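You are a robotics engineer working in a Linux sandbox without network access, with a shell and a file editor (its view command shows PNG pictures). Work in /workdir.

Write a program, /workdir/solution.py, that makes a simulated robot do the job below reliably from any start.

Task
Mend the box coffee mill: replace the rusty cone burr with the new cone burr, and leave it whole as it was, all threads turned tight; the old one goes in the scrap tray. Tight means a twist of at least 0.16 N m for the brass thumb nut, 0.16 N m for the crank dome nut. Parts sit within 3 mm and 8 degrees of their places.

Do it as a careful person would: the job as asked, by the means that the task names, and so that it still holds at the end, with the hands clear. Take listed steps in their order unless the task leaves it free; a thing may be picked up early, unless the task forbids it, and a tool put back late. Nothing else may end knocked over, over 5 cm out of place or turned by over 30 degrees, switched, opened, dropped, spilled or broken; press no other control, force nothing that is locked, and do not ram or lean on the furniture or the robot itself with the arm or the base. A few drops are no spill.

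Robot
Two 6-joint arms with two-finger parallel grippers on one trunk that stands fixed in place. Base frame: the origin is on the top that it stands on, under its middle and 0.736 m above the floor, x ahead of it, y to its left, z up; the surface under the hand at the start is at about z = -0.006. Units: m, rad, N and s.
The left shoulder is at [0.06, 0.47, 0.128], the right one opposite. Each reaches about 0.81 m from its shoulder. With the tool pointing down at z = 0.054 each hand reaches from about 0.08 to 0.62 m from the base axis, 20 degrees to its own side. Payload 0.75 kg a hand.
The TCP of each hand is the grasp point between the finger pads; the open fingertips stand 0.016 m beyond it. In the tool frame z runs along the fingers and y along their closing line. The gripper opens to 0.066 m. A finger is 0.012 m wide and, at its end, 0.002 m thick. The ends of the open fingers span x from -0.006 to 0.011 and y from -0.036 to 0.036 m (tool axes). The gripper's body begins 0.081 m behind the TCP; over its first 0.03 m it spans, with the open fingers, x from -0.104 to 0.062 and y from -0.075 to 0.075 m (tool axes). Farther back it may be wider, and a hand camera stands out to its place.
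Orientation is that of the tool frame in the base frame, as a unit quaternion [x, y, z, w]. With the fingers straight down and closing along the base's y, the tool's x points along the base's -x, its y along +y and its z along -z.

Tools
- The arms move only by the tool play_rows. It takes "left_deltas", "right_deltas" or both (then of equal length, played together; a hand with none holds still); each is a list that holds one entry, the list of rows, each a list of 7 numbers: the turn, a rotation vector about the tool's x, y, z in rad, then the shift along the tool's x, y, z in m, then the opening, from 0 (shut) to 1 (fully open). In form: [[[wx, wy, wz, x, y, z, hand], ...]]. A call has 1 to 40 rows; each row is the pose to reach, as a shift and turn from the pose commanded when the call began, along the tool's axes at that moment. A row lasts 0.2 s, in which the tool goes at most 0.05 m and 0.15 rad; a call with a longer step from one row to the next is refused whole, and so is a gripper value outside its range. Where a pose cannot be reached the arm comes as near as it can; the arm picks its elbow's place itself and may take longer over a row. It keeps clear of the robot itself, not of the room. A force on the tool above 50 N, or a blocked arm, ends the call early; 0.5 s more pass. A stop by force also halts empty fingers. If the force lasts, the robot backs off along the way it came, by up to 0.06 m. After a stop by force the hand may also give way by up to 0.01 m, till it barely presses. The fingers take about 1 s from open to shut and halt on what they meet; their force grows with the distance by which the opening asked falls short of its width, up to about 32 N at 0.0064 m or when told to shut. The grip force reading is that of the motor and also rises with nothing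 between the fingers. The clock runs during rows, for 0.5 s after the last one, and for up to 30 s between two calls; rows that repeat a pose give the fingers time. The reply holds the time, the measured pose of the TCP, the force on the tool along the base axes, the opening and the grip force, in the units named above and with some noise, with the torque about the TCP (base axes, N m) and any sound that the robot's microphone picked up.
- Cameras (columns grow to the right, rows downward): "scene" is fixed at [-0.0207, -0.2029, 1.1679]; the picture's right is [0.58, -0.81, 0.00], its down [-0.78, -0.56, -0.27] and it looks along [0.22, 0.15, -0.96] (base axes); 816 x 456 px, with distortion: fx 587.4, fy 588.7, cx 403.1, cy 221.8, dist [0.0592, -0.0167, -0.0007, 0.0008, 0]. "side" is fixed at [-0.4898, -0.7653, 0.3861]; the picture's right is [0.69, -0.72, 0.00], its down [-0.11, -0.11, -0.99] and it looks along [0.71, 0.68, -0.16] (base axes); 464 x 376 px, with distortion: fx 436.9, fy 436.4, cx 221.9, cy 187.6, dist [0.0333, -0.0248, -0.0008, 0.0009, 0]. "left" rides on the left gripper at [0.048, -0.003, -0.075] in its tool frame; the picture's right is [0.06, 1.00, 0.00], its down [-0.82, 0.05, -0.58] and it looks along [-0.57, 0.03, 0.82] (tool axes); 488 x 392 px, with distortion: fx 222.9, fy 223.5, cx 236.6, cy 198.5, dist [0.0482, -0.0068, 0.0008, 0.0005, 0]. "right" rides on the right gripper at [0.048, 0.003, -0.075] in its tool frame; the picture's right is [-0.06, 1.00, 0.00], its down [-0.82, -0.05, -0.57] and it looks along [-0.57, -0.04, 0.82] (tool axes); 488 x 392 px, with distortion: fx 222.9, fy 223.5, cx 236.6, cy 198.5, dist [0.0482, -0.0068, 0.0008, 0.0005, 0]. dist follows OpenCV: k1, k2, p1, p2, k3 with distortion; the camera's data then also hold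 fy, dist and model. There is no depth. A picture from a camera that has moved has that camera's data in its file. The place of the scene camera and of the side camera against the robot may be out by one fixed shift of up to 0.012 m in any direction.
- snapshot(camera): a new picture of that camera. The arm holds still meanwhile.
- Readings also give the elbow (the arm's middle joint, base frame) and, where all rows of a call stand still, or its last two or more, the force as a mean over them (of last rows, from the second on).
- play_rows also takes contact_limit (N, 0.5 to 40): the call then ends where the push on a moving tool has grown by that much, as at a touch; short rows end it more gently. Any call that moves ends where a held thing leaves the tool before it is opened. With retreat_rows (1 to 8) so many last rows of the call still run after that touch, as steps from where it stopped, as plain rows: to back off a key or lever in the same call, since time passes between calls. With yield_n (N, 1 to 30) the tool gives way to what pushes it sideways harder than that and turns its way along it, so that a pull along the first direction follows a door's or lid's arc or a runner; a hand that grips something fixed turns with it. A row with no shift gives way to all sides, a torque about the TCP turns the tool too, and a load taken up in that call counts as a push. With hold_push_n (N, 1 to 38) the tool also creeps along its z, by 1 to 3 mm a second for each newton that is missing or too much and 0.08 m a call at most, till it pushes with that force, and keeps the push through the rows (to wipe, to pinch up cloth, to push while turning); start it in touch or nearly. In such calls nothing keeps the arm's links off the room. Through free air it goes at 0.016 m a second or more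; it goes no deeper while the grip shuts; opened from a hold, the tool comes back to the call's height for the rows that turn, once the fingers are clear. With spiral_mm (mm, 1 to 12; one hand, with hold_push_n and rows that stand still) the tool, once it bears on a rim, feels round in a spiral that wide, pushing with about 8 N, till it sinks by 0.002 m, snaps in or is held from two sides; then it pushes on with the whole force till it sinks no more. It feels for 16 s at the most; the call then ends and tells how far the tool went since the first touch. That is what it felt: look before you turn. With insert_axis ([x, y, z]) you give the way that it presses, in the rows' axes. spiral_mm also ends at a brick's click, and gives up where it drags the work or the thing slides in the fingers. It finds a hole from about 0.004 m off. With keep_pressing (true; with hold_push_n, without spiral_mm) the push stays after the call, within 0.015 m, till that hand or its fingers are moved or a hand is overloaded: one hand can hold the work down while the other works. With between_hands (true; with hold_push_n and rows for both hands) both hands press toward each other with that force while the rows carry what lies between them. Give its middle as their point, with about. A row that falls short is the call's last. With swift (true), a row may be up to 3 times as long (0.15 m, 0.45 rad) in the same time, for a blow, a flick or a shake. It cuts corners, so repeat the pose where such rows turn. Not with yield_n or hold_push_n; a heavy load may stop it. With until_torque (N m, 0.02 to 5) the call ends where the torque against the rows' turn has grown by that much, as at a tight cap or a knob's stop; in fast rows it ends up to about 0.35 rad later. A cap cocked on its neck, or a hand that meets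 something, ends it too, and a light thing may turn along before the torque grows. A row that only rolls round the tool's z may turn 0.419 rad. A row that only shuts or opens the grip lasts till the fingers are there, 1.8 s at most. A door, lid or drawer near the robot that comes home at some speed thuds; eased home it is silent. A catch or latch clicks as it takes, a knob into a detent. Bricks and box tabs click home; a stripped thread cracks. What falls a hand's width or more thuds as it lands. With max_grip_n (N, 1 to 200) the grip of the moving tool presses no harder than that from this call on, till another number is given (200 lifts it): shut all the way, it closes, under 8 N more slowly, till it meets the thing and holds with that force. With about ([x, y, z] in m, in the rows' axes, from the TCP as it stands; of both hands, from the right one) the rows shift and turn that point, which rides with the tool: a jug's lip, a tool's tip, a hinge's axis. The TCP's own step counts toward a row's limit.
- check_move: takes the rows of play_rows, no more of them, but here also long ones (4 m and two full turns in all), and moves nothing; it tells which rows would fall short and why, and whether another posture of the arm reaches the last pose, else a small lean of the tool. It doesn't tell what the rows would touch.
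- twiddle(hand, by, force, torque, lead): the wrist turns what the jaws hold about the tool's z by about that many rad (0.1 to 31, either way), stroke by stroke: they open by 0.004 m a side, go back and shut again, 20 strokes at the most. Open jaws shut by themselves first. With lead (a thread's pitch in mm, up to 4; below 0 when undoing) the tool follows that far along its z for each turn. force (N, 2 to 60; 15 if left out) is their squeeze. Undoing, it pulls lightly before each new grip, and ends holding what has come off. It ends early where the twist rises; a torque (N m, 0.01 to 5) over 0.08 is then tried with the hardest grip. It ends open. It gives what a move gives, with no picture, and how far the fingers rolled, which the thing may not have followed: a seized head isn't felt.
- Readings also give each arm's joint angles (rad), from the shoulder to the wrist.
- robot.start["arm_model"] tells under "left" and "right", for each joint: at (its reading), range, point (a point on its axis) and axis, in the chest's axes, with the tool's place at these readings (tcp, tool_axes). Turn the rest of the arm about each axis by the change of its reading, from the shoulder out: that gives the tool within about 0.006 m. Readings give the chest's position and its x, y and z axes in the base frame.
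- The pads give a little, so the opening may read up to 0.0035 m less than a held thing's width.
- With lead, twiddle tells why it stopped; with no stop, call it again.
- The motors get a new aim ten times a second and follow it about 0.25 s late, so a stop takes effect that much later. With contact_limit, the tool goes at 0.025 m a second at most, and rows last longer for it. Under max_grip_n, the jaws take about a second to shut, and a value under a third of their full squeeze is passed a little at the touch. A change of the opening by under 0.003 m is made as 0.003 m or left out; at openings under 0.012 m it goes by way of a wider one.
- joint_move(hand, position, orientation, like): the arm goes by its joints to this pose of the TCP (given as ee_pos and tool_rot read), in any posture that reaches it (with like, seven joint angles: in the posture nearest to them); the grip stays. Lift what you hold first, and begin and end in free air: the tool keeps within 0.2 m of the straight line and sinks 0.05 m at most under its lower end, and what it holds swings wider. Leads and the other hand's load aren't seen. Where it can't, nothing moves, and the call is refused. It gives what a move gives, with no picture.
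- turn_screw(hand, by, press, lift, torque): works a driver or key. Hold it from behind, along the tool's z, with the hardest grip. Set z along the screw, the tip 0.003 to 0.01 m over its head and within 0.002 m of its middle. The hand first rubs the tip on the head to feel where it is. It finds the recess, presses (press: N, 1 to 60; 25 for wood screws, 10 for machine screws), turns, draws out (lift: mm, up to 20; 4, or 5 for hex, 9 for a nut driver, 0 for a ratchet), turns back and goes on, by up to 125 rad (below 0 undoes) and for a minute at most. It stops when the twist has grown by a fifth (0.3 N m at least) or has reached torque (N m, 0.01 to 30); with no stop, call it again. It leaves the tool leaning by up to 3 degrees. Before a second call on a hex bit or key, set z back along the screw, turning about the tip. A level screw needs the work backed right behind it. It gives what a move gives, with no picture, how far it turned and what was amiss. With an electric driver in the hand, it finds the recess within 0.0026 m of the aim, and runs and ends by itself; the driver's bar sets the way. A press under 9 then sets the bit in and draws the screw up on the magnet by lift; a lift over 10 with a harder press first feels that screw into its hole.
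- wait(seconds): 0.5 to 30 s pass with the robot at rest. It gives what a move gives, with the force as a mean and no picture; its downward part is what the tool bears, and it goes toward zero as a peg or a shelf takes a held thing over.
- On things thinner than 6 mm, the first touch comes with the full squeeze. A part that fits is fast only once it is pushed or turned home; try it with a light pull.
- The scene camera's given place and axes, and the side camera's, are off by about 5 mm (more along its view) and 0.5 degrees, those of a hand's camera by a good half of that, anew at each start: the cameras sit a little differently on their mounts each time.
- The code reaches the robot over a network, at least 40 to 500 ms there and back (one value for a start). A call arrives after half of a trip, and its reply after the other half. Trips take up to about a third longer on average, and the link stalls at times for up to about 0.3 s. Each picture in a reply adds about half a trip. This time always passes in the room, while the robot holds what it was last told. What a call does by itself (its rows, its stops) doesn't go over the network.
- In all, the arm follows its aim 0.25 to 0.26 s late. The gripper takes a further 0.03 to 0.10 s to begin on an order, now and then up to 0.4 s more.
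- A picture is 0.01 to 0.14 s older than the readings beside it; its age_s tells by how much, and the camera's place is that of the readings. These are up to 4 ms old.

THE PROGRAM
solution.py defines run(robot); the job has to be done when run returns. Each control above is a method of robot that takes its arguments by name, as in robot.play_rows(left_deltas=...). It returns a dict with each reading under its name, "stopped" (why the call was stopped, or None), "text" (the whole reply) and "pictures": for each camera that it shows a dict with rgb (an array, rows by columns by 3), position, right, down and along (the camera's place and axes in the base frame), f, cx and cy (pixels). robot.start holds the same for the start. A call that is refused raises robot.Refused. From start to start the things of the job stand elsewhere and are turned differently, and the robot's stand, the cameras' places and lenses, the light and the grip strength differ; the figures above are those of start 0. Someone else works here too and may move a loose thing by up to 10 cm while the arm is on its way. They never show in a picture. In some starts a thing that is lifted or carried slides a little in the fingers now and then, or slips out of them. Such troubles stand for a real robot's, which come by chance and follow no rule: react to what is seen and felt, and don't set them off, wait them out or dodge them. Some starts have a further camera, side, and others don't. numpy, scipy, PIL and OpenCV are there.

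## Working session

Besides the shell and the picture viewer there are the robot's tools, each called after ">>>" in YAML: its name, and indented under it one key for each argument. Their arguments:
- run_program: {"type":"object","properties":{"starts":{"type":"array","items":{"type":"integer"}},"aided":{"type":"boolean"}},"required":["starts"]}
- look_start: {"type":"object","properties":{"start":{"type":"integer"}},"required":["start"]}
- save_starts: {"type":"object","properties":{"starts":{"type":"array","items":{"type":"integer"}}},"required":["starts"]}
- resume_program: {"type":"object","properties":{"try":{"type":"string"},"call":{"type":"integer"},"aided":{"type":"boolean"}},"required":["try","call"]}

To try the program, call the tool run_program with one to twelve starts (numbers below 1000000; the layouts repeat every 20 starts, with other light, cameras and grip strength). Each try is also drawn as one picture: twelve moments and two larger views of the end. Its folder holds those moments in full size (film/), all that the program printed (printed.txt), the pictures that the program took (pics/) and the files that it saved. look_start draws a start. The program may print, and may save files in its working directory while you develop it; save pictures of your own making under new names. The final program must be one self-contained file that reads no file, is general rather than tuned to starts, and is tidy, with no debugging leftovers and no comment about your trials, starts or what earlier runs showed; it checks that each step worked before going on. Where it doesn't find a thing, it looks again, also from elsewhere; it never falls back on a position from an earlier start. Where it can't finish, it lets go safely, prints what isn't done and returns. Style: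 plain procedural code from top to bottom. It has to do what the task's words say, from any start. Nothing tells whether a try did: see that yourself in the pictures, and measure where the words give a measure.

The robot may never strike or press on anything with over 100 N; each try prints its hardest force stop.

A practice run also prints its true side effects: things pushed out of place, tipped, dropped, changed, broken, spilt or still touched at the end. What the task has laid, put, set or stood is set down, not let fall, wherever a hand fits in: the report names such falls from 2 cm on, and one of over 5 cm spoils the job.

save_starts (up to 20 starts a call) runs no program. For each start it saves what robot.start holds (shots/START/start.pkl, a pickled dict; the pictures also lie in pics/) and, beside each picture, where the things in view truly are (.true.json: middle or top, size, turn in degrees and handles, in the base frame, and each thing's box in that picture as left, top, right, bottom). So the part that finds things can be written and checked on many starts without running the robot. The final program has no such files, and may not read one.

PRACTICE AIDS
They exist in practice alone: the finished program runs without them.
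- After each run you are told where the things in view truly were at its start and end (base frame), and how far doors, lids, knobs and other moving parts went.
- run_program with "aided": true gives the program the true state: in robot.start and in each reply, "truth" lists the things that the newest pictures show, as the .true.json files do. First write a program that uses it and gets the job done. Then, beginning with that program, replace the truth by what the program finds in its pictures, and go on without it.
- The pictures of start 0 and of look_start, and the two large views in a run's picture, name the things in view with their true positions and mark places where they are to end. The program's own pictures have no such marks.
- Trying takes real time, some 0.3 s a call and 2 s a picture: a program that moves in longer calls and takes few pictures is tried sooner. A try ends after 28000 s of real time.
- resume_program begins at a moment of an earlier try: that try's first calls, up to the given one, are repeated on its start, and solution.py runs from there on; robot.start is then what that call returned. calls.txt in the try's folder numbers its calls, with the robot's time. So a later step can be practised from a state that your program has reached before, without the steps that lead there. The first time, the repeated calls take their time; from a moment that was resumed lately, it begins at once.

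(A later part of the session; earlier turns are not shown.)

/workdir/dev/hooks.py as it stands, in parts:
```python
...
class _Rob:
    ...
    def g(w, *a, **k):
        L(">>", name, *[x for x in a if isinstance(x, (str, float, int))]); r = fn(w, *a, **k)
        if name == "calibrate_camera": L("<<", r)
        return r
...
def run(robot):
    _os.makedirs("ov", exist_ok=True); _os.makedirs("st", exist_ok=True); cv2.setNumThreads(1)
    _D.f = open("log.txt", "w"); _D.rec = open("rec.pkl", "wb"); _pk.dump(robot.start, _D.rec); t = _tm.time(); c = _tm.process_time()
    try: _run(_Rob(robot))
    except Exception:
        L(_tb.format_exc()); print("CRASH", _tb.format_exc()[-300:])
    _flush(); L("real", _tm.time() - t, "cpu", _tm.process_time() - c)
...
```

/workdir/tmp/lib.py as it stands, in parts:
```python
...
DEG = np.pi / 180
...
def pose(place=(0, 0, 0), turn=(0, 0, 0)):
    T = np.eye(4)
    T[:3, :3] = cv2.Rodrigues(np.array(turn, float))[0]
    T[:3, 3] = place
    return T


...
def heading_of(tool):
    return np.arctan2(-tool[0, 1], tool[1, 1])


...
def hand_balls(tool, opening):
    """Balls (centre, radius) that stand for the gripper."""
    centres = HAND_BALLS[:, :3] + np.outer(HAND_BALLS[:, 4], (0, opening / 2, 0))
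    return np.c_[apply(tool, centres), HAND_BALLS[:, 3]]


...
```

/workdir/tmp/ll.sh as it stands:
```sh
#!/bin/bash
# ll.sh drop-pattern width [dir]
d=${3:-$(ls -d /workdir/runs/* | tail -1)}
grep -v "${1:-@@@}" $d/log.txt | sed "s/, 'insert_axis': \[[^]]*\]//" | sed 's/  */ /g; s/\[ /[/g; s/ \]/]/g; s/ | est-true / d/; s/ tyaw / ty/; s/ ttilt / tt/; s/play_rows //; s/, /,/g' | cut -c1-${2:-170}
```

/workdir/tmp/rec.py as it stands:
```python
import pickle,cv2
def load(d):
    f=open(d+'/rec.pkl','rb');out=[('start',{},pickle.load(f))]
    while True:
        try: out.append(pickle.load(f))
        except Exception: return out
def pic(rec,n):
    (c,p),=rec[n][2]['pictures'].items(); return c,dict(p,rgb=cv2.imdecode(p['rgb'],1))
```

```bash
cd /workdir; sed -i 's/print("CRASH", _tb.format_exc()\[-300:\])/print("CRASH", _tb.format_exc().splitlines()[-1])/' dev/hooks.py; tmp/ll.sh "  \. [^!]*$" 150 runs/027_start7 | head -42; for k in 0 1 2 7; do grep -h " NO \|real" runs/027_start$k/log.txt | cut -c1-160; done
```

```text
[0 0s] >> survey
[3 9s] >> calibrate_camera left
[4 9s] << True
[4 9s] >> calibrate_camera right
[5 9s] << True
[5 9s] >> find mill
[6 9s] sighting mill 0.42 [239.1 -11.9 -4.2] yaw -14.8 lean [0. 0.]
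[8 27s] see r mill OK 0.61 chi 1.5 [250.8 -0.4 -5.5] yaw -14.1 lean [0. 0.] s 0.967 d[3.8 0.6 -0.4] ty-104.0 tt0
[8 27s] see s mill OK 0.62 chi 1.4 [248.7 0.4 -3.8] yaw -14.5 lean [0. 0.] s 0.955 d[1.7 1.4 0.2] ty-104.0 tt0
[11 46s] see l mill OK 0.65 chi 0.5 [248.8 0.2 -3.8] yaw -14.6 lean [0. 0.] s 0.955 d[1.8 1.2 0.2] ty-104.0 tt0
[13 50s] see l mill OK 0.60 chi 0.7 [249.1 0.1 -3.8] yaw -14.8 lean [0. 0.] s 0.955 d[2.1 1.1 0.1] ty-104.0 tt0
[15 60s] . l 30 [0.7 -0.4 178. -9.1 -16.1 2.4] p [247.5 41.3 263.7] F [-3.9,9.0,-5.1] Tz 0.02 w 0.0659 q6 3.058 !{'left hand out of reach,approached a
[16 61s] . l 26 [1. 0.4 -135. 11. -11.7 8.] p [248.9 42.1 263.6] F [-5.3,9.1,-4.5] Tz 0.04 w 0.0659 q6 3.058 !{'left hand out of reach,approached as f
[17 61s] see l mill OK 0.53 chi 1.1 [248.5 0.6 -3.4] yaw -14.7 lean [0. 0.] s 0.954 d[1.5 1.6 0.5] ty-104.0 tt0
[21 77s] see r mill OK 0.58 chi 1.0 [248.7 1. -3.1] yaw -14.6 lean [0. 0.] s 0.953 d[1.7 2. 0.8] ty-104.0 tt0
[23 81s] see r mill OK 0.63 chi 0.9 [248.6 0.7 -3.2] yaw -14.6 lean [0. 0.] s 0.954 d[1.6 1.7 0.7] ty-104.0 tt0
[25 86s] see r mill OK 0.63 chi 1.0 [248.9 0.9 -3.2] yaw -14.6 lean [0. 0.] s 0.954 d[1.9 1.9 0.7] ty-104.0 tt0
[25 86s] >> find tray
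[27 93s] sighting tray 0.42 [283. 232.5 -3.5] yaw 48.0 lean [0. 0.]
[29 101s] see l tray NO 0.38 chi 0.9 [284. 235.4 -3.2] yaw 44.5 lean [0. 0.] d[3. 5.4 -1.3] ty-133.0 tt0
[29 101s] sighting tray 0.16 [-6. 14.5 -5.] yaw 1.6 lean [0. 0.]
[32 115s] . r 7 [-0.5 0.9 2. 54.1 -7.3 93.] p [10.6 -5.7 261.3] F [1.5,-12.6,-5.7] Tz 0.05 w 0.0659 q6 2.7 !{'right hand out of reach,approached as fa
[33 115s] see r tray NO 0.15 chi 1.5 [-125.1 -91.4 -3.2] yaw 40.8 lean [0. 0.] d[-406.1 -321.4 -1.3] ty-133.0 tt0
[33 115s] see r tray NO 0.16 chi 1.2 [-60.5 -53.7 -3.2] yaw 16.4 lean [0. 0.] d[-341.5 -283.7 -1.3] ty-133.0 tt0
[33 115s] sighting tray 0.13 [-86. 214.6 -1.9] yaw -8.9 lean [0. 0.]
[34 124s] . r 30 [-23.8 -0.8 -135.4 47.3 1.1 -23.3] p [-7. 19.1 285.5] F [1.3,-11.5,-5.2] Tz 0.0 w 0.0659 q6 0.757 !{'right hand out of reach,approach
[35 125s] . r 33 [17.2 -36.8 -141.1 -89.8 133.6 152.] p [-7. 19.2 285.3] F [1.7,-11.4,-6.6] Tz 0.0 w 0.0659 q6 0.757 !{'right hand out of reach,approa
[36 125s] see r tray OK 0.64 chi 0.7 [283.8 236.5 -4.2] yaw 46.4 lean [0. 0.] d[2.8 6.5 -2.4] ty-133.0 tt0
[36 125s] see s tray OK 0.53 chi 1.8 [282.8 234.2 -4.6] yaw 47.3 lean [0. 0.] d[1.8 4.2 -2.7] ty-133.0 tt0
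[36 125s] >> find new burr
[37 129s] . r 29 [15.9 7.8 54.7 219.5 -450.6 -159.2] p [-6.9 18.6 286.9] F [1.5,-10.3,-7.6] Tz -0.02 w 0.0659 q6 0.752 !{'right hand out of reach,appr
[38 129s] sighting new burr 0.47 [226.3 -183.9 -3.7] yaw 0.0 lean [0. 0.]
[39 131s] . r 30 [-2.9 15.8 -118.6 35.8 -249.8 -39.4] p [-6.9 18.6 286.9] F [1.6,-10.2,-8.5] Tz -0.05 w 0.0659 q6 0.752 !{'right hand out of reach,app
[40 132s] . r 35 [-17.5 18.9 -164.1 44.5 -337.9 97.8] p [-6.9 18.6 286.9] F [1.2,-10.9,-7.2] Tz 0.0 w 0.0659 q6 0.752 !{'right hand out of reach,appro
[41 132s] see r new burr OK 0.38 chi 1.0 [97.3 218. -3.7] yaw 0.0 lean [0. 0.] d[-124.7 405. 0.1] ty-119.0 tt0
[41 132s] see s new burr OK JUMP(0.37) 0.57 chi 2.2 [0. -0. 0. -18.2 -1.3 0.4] [79.4 216.7 -3.3] yaw 0.0 lean [0. 0.] d[-142.6 403.7 0.5] ty-119.0 tt0
[42 134s] . r 29 [15.7 7.8 54.6 221.6 -449.2 -157.3] p [-6.9 18.6 286.9] F [1.4,-10.2,-7.8] Tz 0.03 w 0.0659 q6 0.752 !{'right hand out of reach,appro
[43 134s] >> take_off dome nut
[43 134s] plan dome nut table left cost 9.6 other 9.7 heading -30 lean 0 (array([1.2,0.6,0.9,0. ,1.7,0.7]),np.float64(0.0))
[44 136s] . r 29 [16. 7.8 54.6 220.2 -447.6 -153.6] p [-6.9 18.6 286.9] F [0.8,-10.3,-7.5] Tz -0.02 w 0.0659 q6 0.752 !{'right hand out of reach,appro
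[46 142s] see l mill OK 0.68 chi 0.6 [249.8 0.9 -3.2] yaw -14.6 lean [0. 0.] s 0.953 d[2.8 1.9 0.6] ty-104.0 tt0
[48 144s] see l mill OK 0.63 chi 0.3 [249.7 1.1 -3.2] yaw -14.6 lean [0. 0.] s 0.953 d[2.7 2.1 0.6] ty-104.0 tt0
[85 251s] see l mill NO  0.30 chi 0.6  [164.7  64.1  -2.3] yaw 4.1 lean [0. 0.] s 1.053 | est-true [-0.3 -1.9  2.9] tyaw -86.0 ttilt 0
[85 251s] real 346.3914408683777 cpu 41.29287575
[29 109s] see l tray NO  0.26 chi 0.9  [339.1 223.8  -3.7] yaw 65.3 lean [0. 0.]  | est-true [-3.9  8.8 -0.5] tyaw -115.0 ttilt 0
[35 132s] see r tray NO  0.00 chi 0.0  [344.9 208.3 -11.7] yaw 65.3 lean [0. 0.]  | est-true [ 1.9 -6.7 -8.4] tyaw -115.0 ttilt 0
[271 781s] real 1016.8546469211578 cpu 64.18483646199999
[282 700s] see r far thumb nut NO  0.00 chi 0.4  [-77.4 -80.6 251.4] yaw 25.1 lean [0. 0.]  | est-true [ 11.6 123.4 260.2] tyaw 35.0 ttilt 0
[282 700s] real 936.4807996749878 cpu 65.20726386
[29 101s] see l tray NO  0.38 chi 0.9  [284.  235.4  -3.2] yaw 44.5 lean [0. 0.]  | est-true [ 3.   5.4 -1.3] tyaw -133.0 ttilt 0
[33 115s] see r tray NO  0.15 chi 1.5  [-125.1  -91.4   -3.2] yaw 40.8 lean [0. 0.]  | est-true [-406.1 -321.4   -1.3] tyaw -133.0 ttilt 0
[33 115s] see r tray NO  0.16 chi 1.2  [-60.5 -53.7  -3.2] yaw 16.4 lean [0. 0.]  | est-true [-341.5 -283.7   -1.3] tyaw -133.0 ttilt 0
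[320 746s] see r ring burr NO JUMP(0.08) 0.25 chi 3.1 [ -0.1   0.   -0.   21.1 -13.3  -1.2] [ -27.  -108.2  267.4] yaw 36.9 lean [0. 0.]  | est-true [-39.   12.
[320 746s] real 994.3534877300262 cpu 74.143422561
```

View /workdir/runs/027_start7/film.png

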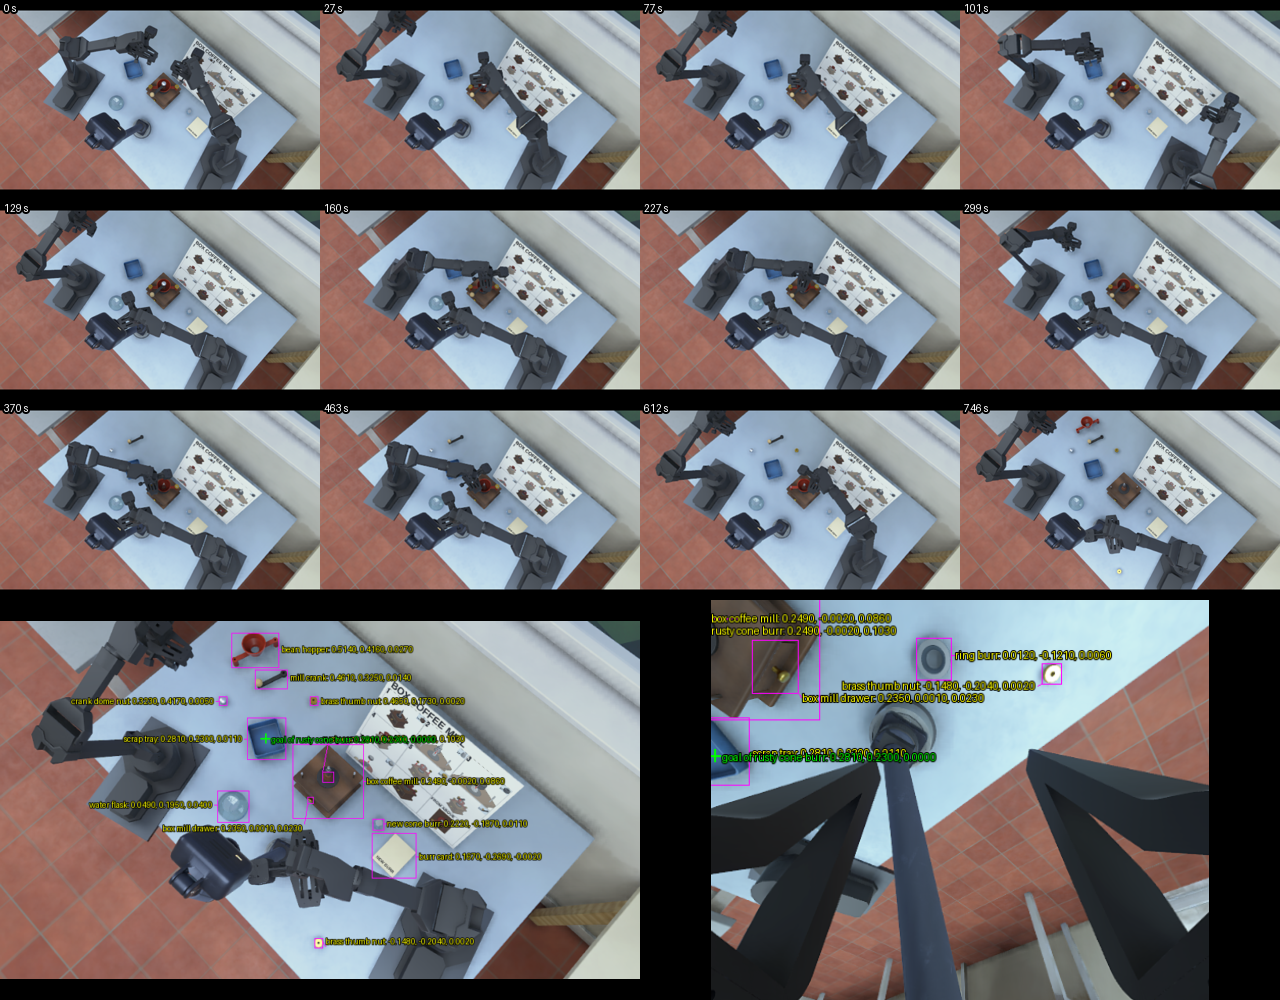

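```bash
cd /workdir && python3 - <<'E'
import sys,pickle,json,glob; sys.path.insert(0,'tmp')
import rec
from lib import *
np.set_printoptions(suppress=True,linewidth=200,precision=2)
for d in (7,2,1):
    R=rec.load(f'runs/027_start{d}'); c=0; lastp=None
    for n,(k,a,r) in enumerate(R):
        ks=[x for x in r if 'reach' in x]
        if ks:
            h=ks[0].split()[0]; T=pose(r[h+'_ee_pos'],Rotation.from_quat(r[h+'_tool_rot']).as_rotvec())
            if lastp is not None and np.linalg.norm(T[:3,3]-lastp)<.01: continue
            lastp=T[:3,3]; B=hand_balls(T,r[h+'_gripper_width']); g=np.hypot(B[:,0],B[:,1])-B[:,3]
            print(d,n,T[:3,3],f'head {heading_of(T)/DEG:.0f} gap {g.min()*1e3:.0f} ball {g.argmin()}',r[h+'_joint angles'][-1],ks[0] if n<16 else '',str(r[ks[0]])[:420])
for k in range(0,40,2):
    T={}
    for f in glob.glob(f'/workdir/shots/{k}/pics/*.true.json'):
        d=json.load(open(f)); d=d if isinstance(d,list) else d['things']; T.update({t['name']:t for t in d})
    print(T.get('scrap tray',{}).get('size'),T['box coffee mill']['size'][0],end='; ')
E
```

```text
7 15 [0.25 0.04 0.26] head 109 gap 171 ball 6 3.058 left hand out of reach, approached as far as the arm can row 10 (row 10: joint 6 at its end (1 is at the shoulder); short by 0.001 m and 0.157 rad)
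7 32 [ 0.01 -0.01  0.26] head -59 gap -34 ball 10 2.7  row 1 (row 1: the arm would meet the robot's body; short by 0.007 m and 0.0 rad)
7 34 [-0.01  0.02  0.29] head 56 gap -22 ball 10 0.757  row 28 (row 28: the arm would meet the robot's body; short by 0.006 m and 0.157 rad)
7 312 [-0.02 -0.11  0.29] head 127 gap 45 ball 7 -0.408  row 15 (row 15: the arm would meet the robot's body; short by 0.022 m and 0.07 rad)
2 15 [0.21 0.   0.26] head 103 gap 132 ball 6 3.058 left hand out of reach, approached as far as the arm can row 9 (row 9: joint 6 at its end (1 is at the shoulder); short by 0.002 m and 0.157 rad)
2 274 [-0.08 -0.08  0.28] head 162 gap 33 ball 7 -0.918  row 20 (row 20: the arm would meet the robot's body; short by 0.003 m and 0.0 rad)
1 15 [0.24 0.   0.26] head 106 gap 159 ball 6 3.056 left hand out of reach, approached as far as the arm can row 9 (row 9: joint 6 at its end (1 is at the shoulder); short by 0.001 m and 0.105 rad)
[0.119, 0.095, 0.029] 0.159; [0.111, 0.088, 0.03] 0.145; [0.106, 0.09, 0.026] 0.155; [0.107, 0.084, 0.027] 0.145; None 0.152; [0.108, 0.091, 0.029] 0.15; [0.115, 0.088, 0.029] 0.156; [0.108, 0.088, 0.027] 0.146; [0.111, 0.088, 0.03] 0.146; [0.112, 0.085, 0.03] 0.158; [0.119, 0.095, 0.029] 0.159; [0.111, 0.088, 0.03] 0.145; [0.106, 0.09, 0.026] 0.155; [0.107, 0.084, 0.027] 0.145; None 0.152; [0.108, 0.091, 0.029] 0.15; [0.115, 0.088, 0.029] 0.156; [0.108, 0.088, 0.027] 0.146; [0.111, 0.088, 0.03] 0.146; [0.112, 0.085, 0.03] 0.158; 
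```

View /workdir/start0/pics/000_side.png

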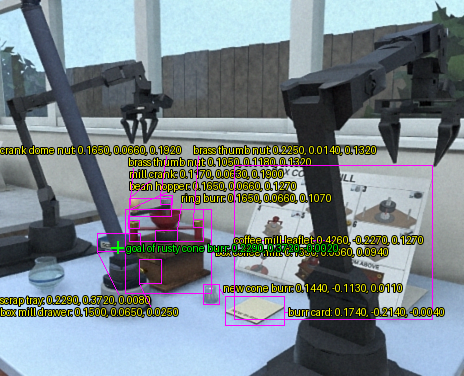

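```bash
cd /workdir && for k in 0 1 2 7; do grep -h "twists\|see . new burr\|plan " runs/027_start$k/log.txt | sed 's/  */ /g; s/array//; s/np.float64//; s/lean \[0. 0.\]//' | cut -c1-130; echo; done; tmp/ll.sh "see . mill OK" 165 runs/027_start1 | sed 's/ chi [0-9.]*//; s/ tilt/ t/' | awk '/take_hold right dome/{f=1} f' | head -64
```

```text
[32 103s] see r new burr OK 0.57 chi 0.3 [ 143.2 -114.5 -2.4] yaw 0.0  | est-true [-0.8 -1.5 2.9] tyaw 177.0 ttilt 0
[32 103s] see s new burr OK 0.60 chi 0.3 [ 143.3 -113.9 -2.4] yaw 0.0  | est-true [-0.7 -0.9 2.9] tyaw 177.0 ttilt 0
[34 109s] plan dome nut table left cost 9.2 other 14.0 heading -41 lean 0 (([1.3, 0.2, 1.4, 0. , 1.6, 0.6]), (0.0))
[54 136s] twists [ 0. -14.2 -14.3 -6. -2. -2.9 -3.9 -3.9 -4. -3.9]

[39 146s] see r new burr OK 0.47 chi 0.4 [ 178.5 -180.6 -6.5] yaw 0.0  | est-true [ 3.5 -1.6 -4.1] tyaw -164.0 ttilt 0
[39 146s] see s new burr OK 0.57 chi 0.6 [ 178.6 -180. -6.8] yaw 0.0  | est-true [ 3.6 -1. -4.4] tyaw -164.0 ttilt 0
[41 152s] plan dome nut table right cost 8.8 other 12.8 heading 55 lean 0 (([1.2, 0.4, 1.1, 0. , 1.6, 0.2]), (0.0))
[62 186s] twists [ 0. -14. -11. -5. -5.1 -4.1 -8.1 -8.1 0.8 -1.8]
[112 356s] plan crank table right cost 11.3 other 12.5 heading -5 lean 0 (([ 1.2, 0.4, 1.2, -0.1, 1.6, 1.3]), (0.0))
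[133 401s] plan near thumb nut table left cost 11.6 other 14.6 heading -36 lean 0 (([1.3, 0.4, 1.3, 0. , 1.4, 0.7]), (0.0))
[153 441s] twists [ 0. -6.9 -6.9 -1. -7. -2. -8.9 -3.9 -4. -9. ]
[198 582s] plan far thumb nut table right cost 15.1 other 21.7 heading 130 lean 0 (([ 1. , 0.3, 1.4, -0. , 1.4, -1.2]), (0.0))
[217 616s] twists [ 0. -6. -5.1 -5. 3. -4.1 -7.1 -5.1 -5.1 -5.1]
[271 781s] plan hopper table left cost 10.4 other 16.2 heading 38 lean 16 (([ 1.4, 0.4, 1.2, -0.3, 1.4, 2.1]), (0.0))

[33 115s] see r new burr OK 0.49 chi 0.2 [ 299. -185.3 -6.5] yaw 0.0  | est-true [-5. 4.7 2.4] tyaw 173.0 ttilt 0
[33 115s] see s new burr OK 0.48 chi 0.9 [ 299.9 -187. -7.3] yaw 0.0  | est-true [-4.1 3. 1.6] tyaw 173.0 ttilt 0
[35 121s] plan dome nut table right cost 8.8 other 10.7 heading 74 lean 0 (([ 1.2, 0.3, 1.2, -0. , 1.6, -0.1]), (0.0))
[54 147s] twists [ 0. -11.1 -11. -6. -8. -6. -4. 1. -6. -6. ]
[111 314s] plan crank table right cost 10.7 other 10.9 heading -1 lean 0 (([ 1.3, 0.3, 1.3, -0.1, 1.5, 1.3]), (0.0))
[135 353s] plan near thumb nut table left cost 12.1 other 14.7 heading -31 lean 0 (([1.4, 0.4, 1.4, 0. , 1.4, 0.8]), (0.0))
[156 386s] twists [ 0. -9. -6.9 -0.7 1.3 0.3 -3.6 0.3 1.5 -0.6]
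[208 521s] plan far thumb nut table right cost 14.7 other 21.5 heading 133 lean 0 (([ 1.1, 0.3, 1.5, -0. , 1.3, -1.2]), (0.0))
[228 550s] twists [ 0. -6. -4. -2. -6.1 -2. -4. -3. -1. -6. ]

[41 132s] see r new burr OK 0.38 chi 1.0 [ 97.3 218. -3.7] yaw 0.0  | est-true [-124.7 405. 0.1] tyaw -119.0 ttilt 0
[41 132s] see s new burr OK JUMP(0.37) 0.57 chi 2.2 [ 0. -0. 0. -18.2 -1.3 0.4] [ 79.4 216.7 -3.3] yaw 0.0  | est-true [-142.6 403
[43 134s] plan dome nut table left cost 9.6 other 9.7 heading -30 lean 0 (([1.2, 0.6, 0.9, 0. , 1.7, 0.7]), (0.0))
[63 162s] twists [ 0. -8. -17. -15.1 -9.9 -7. -3.1 -2. -7. -2.9]
[109 304s] plan crank table left cost 10.7 other 10.8 heading -14 lean 0 (([ 1.2, 0.5, 1. , -0.1, 1.6, 1. ]), (0.0))
[132 342s] plan near thumb nut table left cost 15.3 other 16.8 heading -29 lean 0 (([1.2, 0.3, 1.5, 0. , 1.4, 0.7]), (0.0))
[152 369s] twists [ 0. -7.9 -1.9 -4. 0.9 -6. -5.2 -4.9 -0.3 -7. ]
[197 484s] plan far thumb nut table right cost 13.8 other 29.6 heading 136 lean 0 (([ 1.1, 0.4, 1.3, -0. , 1.4, -1.3]), (0.0))
[216 514s] twists [ 0. -1.1 -1.9 -5.1 -1.1 -6.1 -7.1 -6.1 -6.1 -6.1]
[263 648s] plan hopper table left cost 11.9 other 11.9 heading 33 lean 16 (([1.1, 0.2, 1.5, 0.2, 1.1, 1.6]), (0.0))
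[291 700s] plan ring burr table right cost 11.0 other 15.6 heading 76 lean 0 (([ 1.2, 0.6, 1.1, -0. , 1.4, -0.1]), (0.0))

[100 335s] >> take_hold right dome nut
[101 337s] . r 2 [0. 0. 0. 0. 0. 0.] p [238.7 -41.2 215.1] F [5.3,10.3,4.6] Tz -0.03 w 0.0249 q6 0.237 
[102 337s] see r dome nut OK 0.61 rel 0.0d [-0.2 -0.7 8.3] t 0.2 d[2.9 -0.2 -1.5] ty9.0 tt0
[102 337s] >> lift_off right dome nut
[103 339s] . r 2 [0.3 -0.1 -0. -3.2 0.6 -5.2] p [240.3 -40.5 225.8] F [-4.6,-12.0,-5.7] Tz -0.03 w 0.0249 q6 0.239 
[104 339s] guess r mill OK 0.41 [240. -35.9 -5.8] yaw -5.3 lean [-0.2 0.1] s 1.053 d[2.7 0.2 -2.6] ty-96.0 tt0
[104 339s] see r dome nut OK 0.59 rel 0.1d [1.8 0.5 18.9] t 0.7 d[3.4 -0.1 -1.8] ty9.0 tt1
[104 339s] >> set_down right dome nut table
[105 346s] . r 23 [1. 2.8 -63.7 282.7 63.4 131.6] p [12.1 -224.1 109.9] F [-0.2,0.8,3.0] Tz 0.05 w 0.0249 q6 -0.333 
[106 346s] see r dome nut OK 0.72 [15.3 -219. 85.9] yaw 60.6 lean [0.2 -0.3] d[3.3 -2.1 -0.4] ty75.0 tt0
[107 349s] . r 3 [0.4 0.5 1.7 0.4 -6. 71.7] p [13.2 -224.1 39.5] F [-0.5,1.9,4.1] Tz -0.02 w 0.0249 q6 -0.311 
[108 351s] . r 4 [-0.1 -0. -0.2 -0.3 -2.1 19.4] p [13.6 -223.4 19.7] F [-0.5,-0.2,11.1] Tz 0.03 w 0.0249 q6 -0.318 
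[109 352s] . r 4 [0.4 -1.3 -0.1 -4.8 -0.7 -6.8] {'hold_push_n': 3} p [13.6 -222.9 19.7] F [0.2,-3.7,11.8] Tz 0.02 w 0.0249 q6 -0.323 
[109 352s] >> let_go right dome nut table
[110 354s] . r 3 [0.6 -2.1 -0.1 -7.4 -1.8 -9.5] p [13. -217.5 24.2] F [0.3,-0.4,-4.1] Tz 0.05 w 0.036 q6 -0.326 
[111 356s] . r 4 [-0.2 -0.6 -0.4 -2.5 2.2 -43.4] p [11.5 -215.6 66.] F [0.9,0.9,-6.2] Tz 0.02 w 0.036 q6 -0.316 
[112 356s] see r dome nut OK 0.37 [15.2 -220.5 -3.4] yaw 60.2 lean [0. 0.] d[3.2 -4.5 -0.7] ty74.0 tt0
[112 356s] >> take_off crank
[112 356s] plan crank table right cost 11.3 other 12.5 heading -5 lean 0 (array([1.2,0.4,1.2,-0.1,1.6,1.3]),np.float64(0.0))
[113 366s] . r 36 [6.2 -1.7 122.9 -62.2 -273.4 -207.8] p [238.1 -42.6 271.1] F [-4.6,-13.5,-7.6] Tz 0.03 w 0.0331 q6 1.295 
[114 366s] see r crank OK 0.54 rel -0.6d [-0. 0.1 0.4] t 5.0 d[3. 1.7 -0.7] ty175.0 tt7
[115 368s] . r 2 [-2.1 0.2 1.6 3.6 -1.8 36.4] p [238.2 -41.4 226.6] F [5.8,14.1,4.4] Tz 0.01 w 0.0331 q6 1.33 
[116 368s] see r crank OK 0.51 rel -0.3d [-0.5 0.1 1.] t 2.7 d[2.7 1.6 2.1] ty175.0 tt7
[117 370s] . r 1 [0.1 2.2 -0.7 0. -0.9 19.] p [239. -42.1 209.4] F [5.5,13.0,4.4] Tz -0.01 w 0.0331 q6 1.311 
[118 372s] . r 3 [-0.3 0.2 -0. 2.3 0. 14.8] p [238.1 -42.7 192.8] F [6.1,13.3,3.5] Tz 0.02 w 0.0331 q6 1.311 
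[119 372s] see r crank OK 0.42 rel -0.1d [-0.5 -0. 0.7] t 2.4 d[2.6 1.1 2.5] ty175.0 tt7
[119 372s] >> take_hold right crank
[120 375s] . r 3 [0.5 -0. 0. -1.2 1. 3.7] p [237.6 -43.1 192.8] F [-1.0,-3.1,0.4] Tz 0.03 w 0.022 q6 1.311 
[121 375s] see r crank OK 0.43 rel 0.4d [-1.1 0. 1.4] t 2.3 d[2.1 1.7 3.3] ty174.0 tt7
[121 375s] >> lift_off right crank
[122 377s] . r 2 [1.5 1.9 -0.2 -2.2 1.3 -8.7] p [238.6 -43.5 204.4] F [-5.6,-11.1,-5.2] Tz -0.01 w 0.022 q6 1.293 
[123 377s] guess r mill OK 0.61 [239.9 -34.5 -5.] yaw -5.6 lean [-0. 0.3] s 1.052 d[2.9 1.9 -1.9] ty-96.0 tt0
[123 377s] see r crank OK 0.47 rel 0.8d [-0.9 -1. 13.] t 0.4 d[3.2 2.1 3.5] ty175.0 tt5
[124 380s] . r 3 [0.5 -0.5 0.4 0.1 0.9 -14.9] p [239.1 -42.3 219.1] F [-4.9,-12.1,-7.4] Tz 0.03 w 0.022 q6 1.302 
[125 380s] guess r mill OK 0.64 [240.4 -34.3 -4.8] yaw -5.5 lean [-0.3 0.2] s 1.052 d[2.9 2.1 -1.6] ty-96.0 tt0
[125 380s] see r crank OK 0.46 rel 0.1d [-0.6 0.1 27.6] t 0.3 d[2.5 1.9 4.1] ty174.0 tt5
[125 380s] >> set_down right crank table
[126 391s] . r 40 [0.1 3.2 -154.3 380.5 -127.7 130.3] p [-157.4 -111. 106.5] F [-0.3,1.6,2.9] Tz 0.03 w 0.022 q6 -0.48 
[127 391s] see r crank OK 0.64 [-159. -107.4 84.5] yaw -30.0 lean [-0.2 0.2] d[1.4 -2.3 5.2] ty-30.0 tt5
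[128 394s] . r 3 [0.4 -0.1 0.8 1.2 -4.5 69.1] p [-156.3 -110.9 37.9] F [-0.3,1.8,2.7] Tz 0.02 w 0.022 q6 -0.478 
[129 395s] . r 4 [-0.2 0.1 0.1 -0.4 -0.1 18.5] p [-157.5 -110.9 20.9] F [0.4,1.0,5.1] Tz 0.03 w 0.022 q6 -0.476 
[130 397s] . r 4 [0.5 -0.7 -0. -2.4 -1.6 -6.7] {'hold_push_n': 3} p [-158.7 -109.5 19.7] F [-0.7,1.6,4.0] Tz 0.01 w 0.022 q6 -0.473 
[130 397s] >> let_go right crank table
[131 399s] . r 3 [0.6 -1.3 -0.1 -4.7 -1.8 -8.6] p [-159.2 -109.1 20.2] F [1.7,-3.3,-2.7] Tz 0.07 w 0.0342 q6 -0.473 
[132 401s] . r 4 [0.2 -0.8 -0.4 -3. 1.7 -46.3] p [-159.9 -108.3 61.1] F [0.0,1.5,-5.2] Tz -0.03 w 0.0342 q6 -0.469 
[133 401s] see r crank OK 0.56 [-161.6 -106.2 -2.4] yaw -29.9 lean [0. 0.] d[2. -3. 0.1] ty-30.0 tt0
[133 401s] >> take_off near thumb nut
[133 401s] plan near thumb nut table left cost 11.6 other 14.6 heading -36 lean 0 (array([1.3,0.4,1.3,0. ,1.4,0.7]),np.float64(0.0))
[134 410s] . r 37 [2.5 -3.3 139.1 488.7 40.2 -278.4] p [238.5 -416.6 319.7] F [5.0,1.7,4.7] Tz -0.03 w 0.0342 q6 0.129 
[135 412s] . r 5 [0.5 -0.5 8.2 9.5 -18.1 -1.9] p [231.4 -437.2 321.] F [4.4,0.6,3.9] Tz -0.04 w 0.0342 q6 0.18 
[136 418s] . l 23 [0.9 2.5 35.3 52.4 -405.5 102.] p [182.7 24.8 229.6] F [2.0,-3.3,4.2] Tz 0.0 w 0.0339 q6 0.677 
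[138 420s] . l 2 [0.3 -1.2 0. -3.3 5.4 36.3] p [185.1 24.4 183.7] F [3.3,-13.3,2.5] Tz -0.01 w 0.0339 q6 0.668 
[140 423s] . l 1 [0. 0.9 -0.5 0.1 -1.1 27.3] p [184.1 23.6 164.9] F [0.2,-4.7,2.6] Tz 0.0 w 0.0339 q6 0.665 
[141 424s] . l 3 [-0.4 0.2 -0.6 -1.4 2.2 18.7] p [184.9 24.2 150.1] F [0.9,-0.8,2.9] Tz 0.0 w 0.0339 q6 0.667 
[142 424s] >> undo_nut left near thumb nut
[142 424s] >> wring_nut left near thumb nut -1
[143 428s] . l 6 [0.1 -0.3 46.2 -0.8 -2.7 -3.8] p [185.8 23.7 149.8] F [-2.8,8.8,-2.4] Tz 0.05 w 0.0339 q6 -0.126 
[144 429s] . l 3 [-0. -0.4 -0.2 1.2 0. -3.3] p [183.4 23.2 149.8] F [0.3,-1.8,1.1] Tz 0.0 w 0.0244 q6 -0.127 
[145 430s] . l 1 [0. 0. -3.4 0. 0. 0.] p [183.5 23.2 149.8] F [1.2,-5.7,4.3] Tz -0.07 w 0.0244 q6 -0.079 
[146 432s] . l 1 [0. 0. -3.4 0. 0. 0.] p [183.6 23.2 149.9] F [1.5,-6.2,6.1] Tz -0.07 w 0.0244 q6 -0.014 
[147 433s] . l 2 [0. -1.3 -3.4 -2.6 -0.4 -8.6] p [184.3 23.7 150.2] F [-2.7,8.1,-12.9] Tz -0.01 w 0.0244 q6 0.047 
[148 434s] . l 2 [-0.2 2.6 -3.6 6.1 1.1 17.2] p [184.4 24. 149.8] F [0.7,-3.7,8.3] Tz -0.07 w 0.0244 q6 0.103 
[149 436s] . l 2 [0.3 -2.1 -3.3 -3.1 -1. -15.] p [184.5 24.1 149.9] F [-1.8,2.6,-7.5] Tz -0.02 w 0.0244 q6 0.162 
[150 437s] . l 2 [-0.3 1.4 -3.5 2.9 0.9 9.4] p [184.5 24. 149.9] F [3.4,-7.7,5.5] Tz -0.09 w 0.0244 q6 0.229 
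```

```bash
cd /workdir && wc -l src/*.py dev/hooks.py && cat build.sh && cat src/00_head.py src/10_pose.py src/20_model.py
```

```text
   27 src/00_head.py
   69 src/10_pose.py
   92 src/20_model.py
  232 src/30_fit.py
  257 src/40_state.py
  151 src/50_move.py
  110 src/60_find.py
  133 src/70_plan.py
  350 src/80_work.py
   10 src/90_run.py
   83 dev/hooks.py
 1514 total
#!/bin/bash
# build.sh final | dev [experiment file]
cd /workdir
if [ "$1" = final ]; then cat src/*.py | grep -v '#DEV' > solution.py
else cat src/*.py $2 dev/hooks.py > solution.py; fi
python3 -m py_compile solution.py && wc -l solution.py
"""Replace the rusty cone burr of a box coffee mill.

The mill is taken apart from the top down, its parts are stood on free spots of
the table, the burrs are swapped, and the mill is built up again.

The arms' readings are a few millimetres and degrees out, so all aiming is done
by sight: the outlines of simple solid models are fitted to the pictures, and
one Kalman filter keeps the poses of the parts, the size of the mill and the
errors of the arms and cameras.
"""
from types import SimpleNamespace

import cv2
import numpy as np
from scipy.spatial.transform import Rotation

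MM = 0.001
DEG = np.pi / 180
HANDS = ("left", "right")
FULL_OPENING = 0.066
TIP = 0.016  # the fingertips stand this far beyond the TCP


class Trouble(Exception):
    """A step did not work out."""


# ---------------------------------------------------------------- poses

def pose(place=(0, 0, 0), turn=(0, 0, 0)):
    T = np.eye(4)
    T[:3, :3] = cv2.Rodrigues(np.array(turn, float))[0]
    T[:3, 3] = place
    return T


def upright(place, yaw=0.0):
    return pose(place, (0, 0, yaw))


def raised(T, height):
    return pose((0, 0, height)) @ T


def inv(T):
    out = np.eye(4)
    out[:3, :3] = T[:3, :3].T
    out[:3, 3] = -T[:3, :3].T @ T[:3, 3]
    return out


def twist(T):
    """A pose as six numbers: rotation vector, then shift."""
    return np.r_[Rotation.from_matrix(T[:3, :3]).as_rotvec(), T[:3, 3]]


def untwist(six):
    return pose(six[3:], six[:3])


def apply(T, points):
    return np.asarray(points) @ T[:3, :3].T + T[:3, 3]


def adjoint(T):
    """Carries a small twist from the frame T into the frame that T is given in."""
    R = T[:3, :3]
    return np.block([[R, np.zeros((3, 3))], [np.cross(T[:3, 3], R.T).T, R]])


def from_axes(axes, place):
    return pose(place, Rotation.from_matrix(np.array(axes).T).as_rotvec())


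def wrap(angle):
    return (angle + np.pi) % (2 * np.pi) - np.pi


def yaw_of(T):
    return np.arctan2(T[1, 0], T[0, 0])


def tilt_of(T):
    return np.arccos(np.clip(T[2, 2], -1, 1))


def pointing_down(place, heading, ahead=0.0, aside=0.0):
    """A tool pose whose camera faces the heading; the fingers lean ahead and to the left."""
    lean = pose(turn=(0, -ahead, 0)) @ pose(turn=(aside, 0, 0))
    return upright(place, heading) @ lean @ np.diag([-1.0, 1, -1, 1])


def heading_of(tool):
    return np.arctan2(-tool[0, 1], tool[1, 1])


# ---------------------------------------------------------------- shapes
# In millimetres, for a mill 150 mm wide; the true size is measured. A part's
# frame lies on its bore at its lowest point.

ROOM, WOOD, RED, BRASS, IRON, STEEL, BEECH, RUST, BLUE, MIRROR = range(10)

# Mean and spread of (red - green, green - blue, log brightness) for each stuff.
TONES = np.array([
    [[-.03, -.03, 5.9], [.06, .06, .6]],
    [[.10, .02, 5.2], [.06, .05, .6]],
    [[.36, -.01, 5.1], [.14, .05, .6]],
    [[.09, .25, 5.7], [.07, .10, .6]],
    [[.00, -.02, 4.9], [.04, .04, .6]],
    [[-.01, -.03, 5.7], [.06, .06, .7]],
    [[.09, .08, 6.0], [.05, .05, .5]],
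    [[.17, .06, 5.1], [.08, .06, .6]],
    [[-.12, -.16, 5.3], [.06, .07, .6]],
    [[.03, .02, 5.5], [.15, .15, 1.]]])


def lathe(stuff, profile, at=(0, 0)):
    """An upright solid of revolution from (radius, height) pairs."""
    profile = np.array(profile, float)
    radius, heights = profile[:, 0].max(), profile[:, 1]
    return dict(stuff=stuff, profile=profile, frame=pose((*at, 0)),
                low=np.array([-radius, -radius, heights.min() - 0.01]),
                high=np.array([radius, radius, heights.max() + 0.01]))


def block(stuff, low, high, rounding=0.0):
    return dict(stuff=stuff, frame=np.eye(4), rounding=rounding,
                low=np.array(low, float), high=np.array(high, float))


STUD = 75 / 2 ** 0.5
CONE = [(0, 0), (15.4, 0), (15, 7), (11, 20), (11, 30), (10.4, 31), (0, 31)]
THUMB_NUT = [lathe(MIRROR, [(0, 0), (6.5, 0), (6.5, 4.7), (12.55, 4.7), (12.55, 13)]),
             lathe(BRASS, [(12.55, 13), (11.6, 14), (3.3, 14), (3.3, 0)])]
SHAPES = {
    "mill": [block(WOOD, (-75, -75, 78), (75, 75, 92), 5),
             block(WOOD, (-75, -75, 0), (75, 75, 14), 5),
             block(WOOD, (-62, -62, 10), (62, 62, 82), 1),
             lathe(IRON, [(33.2, 92), (33.2, 96), (0, 96)]),
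             block(STEEL, (-6, -6, 96), (6, 6, 165)),
             block(STEEL, (-4, -4, 165), (4, 4, 176)),
             lathe(STEEL, [(2.9, 176), (2.9, 188.2), (0, 188.2)]),
             lathe(STEEL, [(2.9, 92), (2.9, 133.7), (0, 133.7)], (STUD, -STUD)),
             lathe(STEEL, [(2.9, 92), (2.9, 133.7), (0, 133.7)], (-STUD, STUD))],
    "rusty burr": [lathe(RUST, CONE)],
    "new burr": [lathe(MIRROR, CONE)],
    "ring burr": [lathe(STEEL, [(17, 0), (26, 0), (25.6, 22), (11.8, 22), (17, 0.1)])],
    "hopper": [lathe(RED, [(16, 26), (24.2, 26), (24.2, 31.7), (20.8, 31.7), (33.8, 47.5), (39, 65.7),
                           (35.8, 65.7), (31, 47.5), (16.4, 31)]),
               block(RED, (22, -8, 26), (75, 8, 29.5)),
               block(RED, (-75, -8, 26), (-22, 8, 29.5)),
               lathe(RED, [(0, 0.4), (9.4, 0.4), (9.4, 30), (0, 30)], (75, 0)),
               lathe(RED, [(0, 0.4), (9.4, 0.4), (9.4, 30), (0, 30)], (-75, 0))],
    "near thumb nut": THUMB_NUT,
    "far thumb nut": THUMB_NUT,
    "crank": [lathe(IRON, [(0, 0), (11, 0), (11, 12), (0, 12)]),
              block(IRON, (8, -6, 0), (97, 6, 7.5)),
              lathe(BEECH, [(5.5, 7.5), (12.4, 27.7), (10, 35), (5, 39), (0, 39)], (90, 0))],
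    "dome nut": [lathe(MIRROR, [(0, 0), (8.3, 0), (8.3, 3.5), (12.65, 3.5), (12.65, 12), (5.5, 18.5), (0, 18.5)])],
    "tray": [block(BLUE, (-53, -42, 0), (53, 42, 3.5)),
             *[block(BLUE, (x - 1.7, -42, 0), (x + 1.7, 42, 27)) for x in (-54.5, 54.5)],
             *[block(BLUE, (-53, y - 1.7, 0), (53, y + 1.7, 27)) for y in (-43.3, 43.3)]],
}

# Where each part belongs, in the mill's frame (the drawer faces its -x).
SEATS = {
    "rusty burr": upright((0, 0, 0.096)),
    "new burr": upright((0, 0, 0.096)),
    "ring burr": upright((0, 0, 0.096)),
    "hopper": upright((0, 0, 0.092), -45 * DEG),
    "near thumb nut": upright((-STUD * MM, STUD * MM, 0.122)),
    "far thumb nut": upright((STUD * MM, -STUD * MM, 0.122)),
    "crank": upright((0, 0, 0.166), np.pi),
    "dome nut": upright((0, 0, 0.178)),
}

# A finger's outline as its camera sees it (tool axes; y from the pad), from
# the outer knuckle over the tip to the root of the pad.
FINGER = np.array([(24, 70, -42), (23, 27, -40), (19, 25, -37), (8.42, 1.38, 16), (8.2, 0.1, 16),
                   (-1.3, -0.1, 16), (-21.63, 5.59, -40), (-32.5, 8.6, -70)]) * MM

# Balls that cover the fingers, the rail, the cameras and the wrist: centre in
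# tool axes, radius, and the side whose finger carries the ball.
HAND_BALLS = np.array([(3, 2, 10, 5, 1), (3, -2, 10, 5, -1), (1, 7, -14, 10, 1), (1, -7, -14, 10, -1),
                       (0, 15, -42, 20, 1), (0, -15, -42, 20, -1), (0, 48, -100, 34, 0), (0, -48, -100, 34, 0),
                       (-76, 0, -108, 34, 0), (45, 0, -90, 22, 0), (0, 0, -150, 42, 0)]) * (MM, MM, MM, MM, 1)
```

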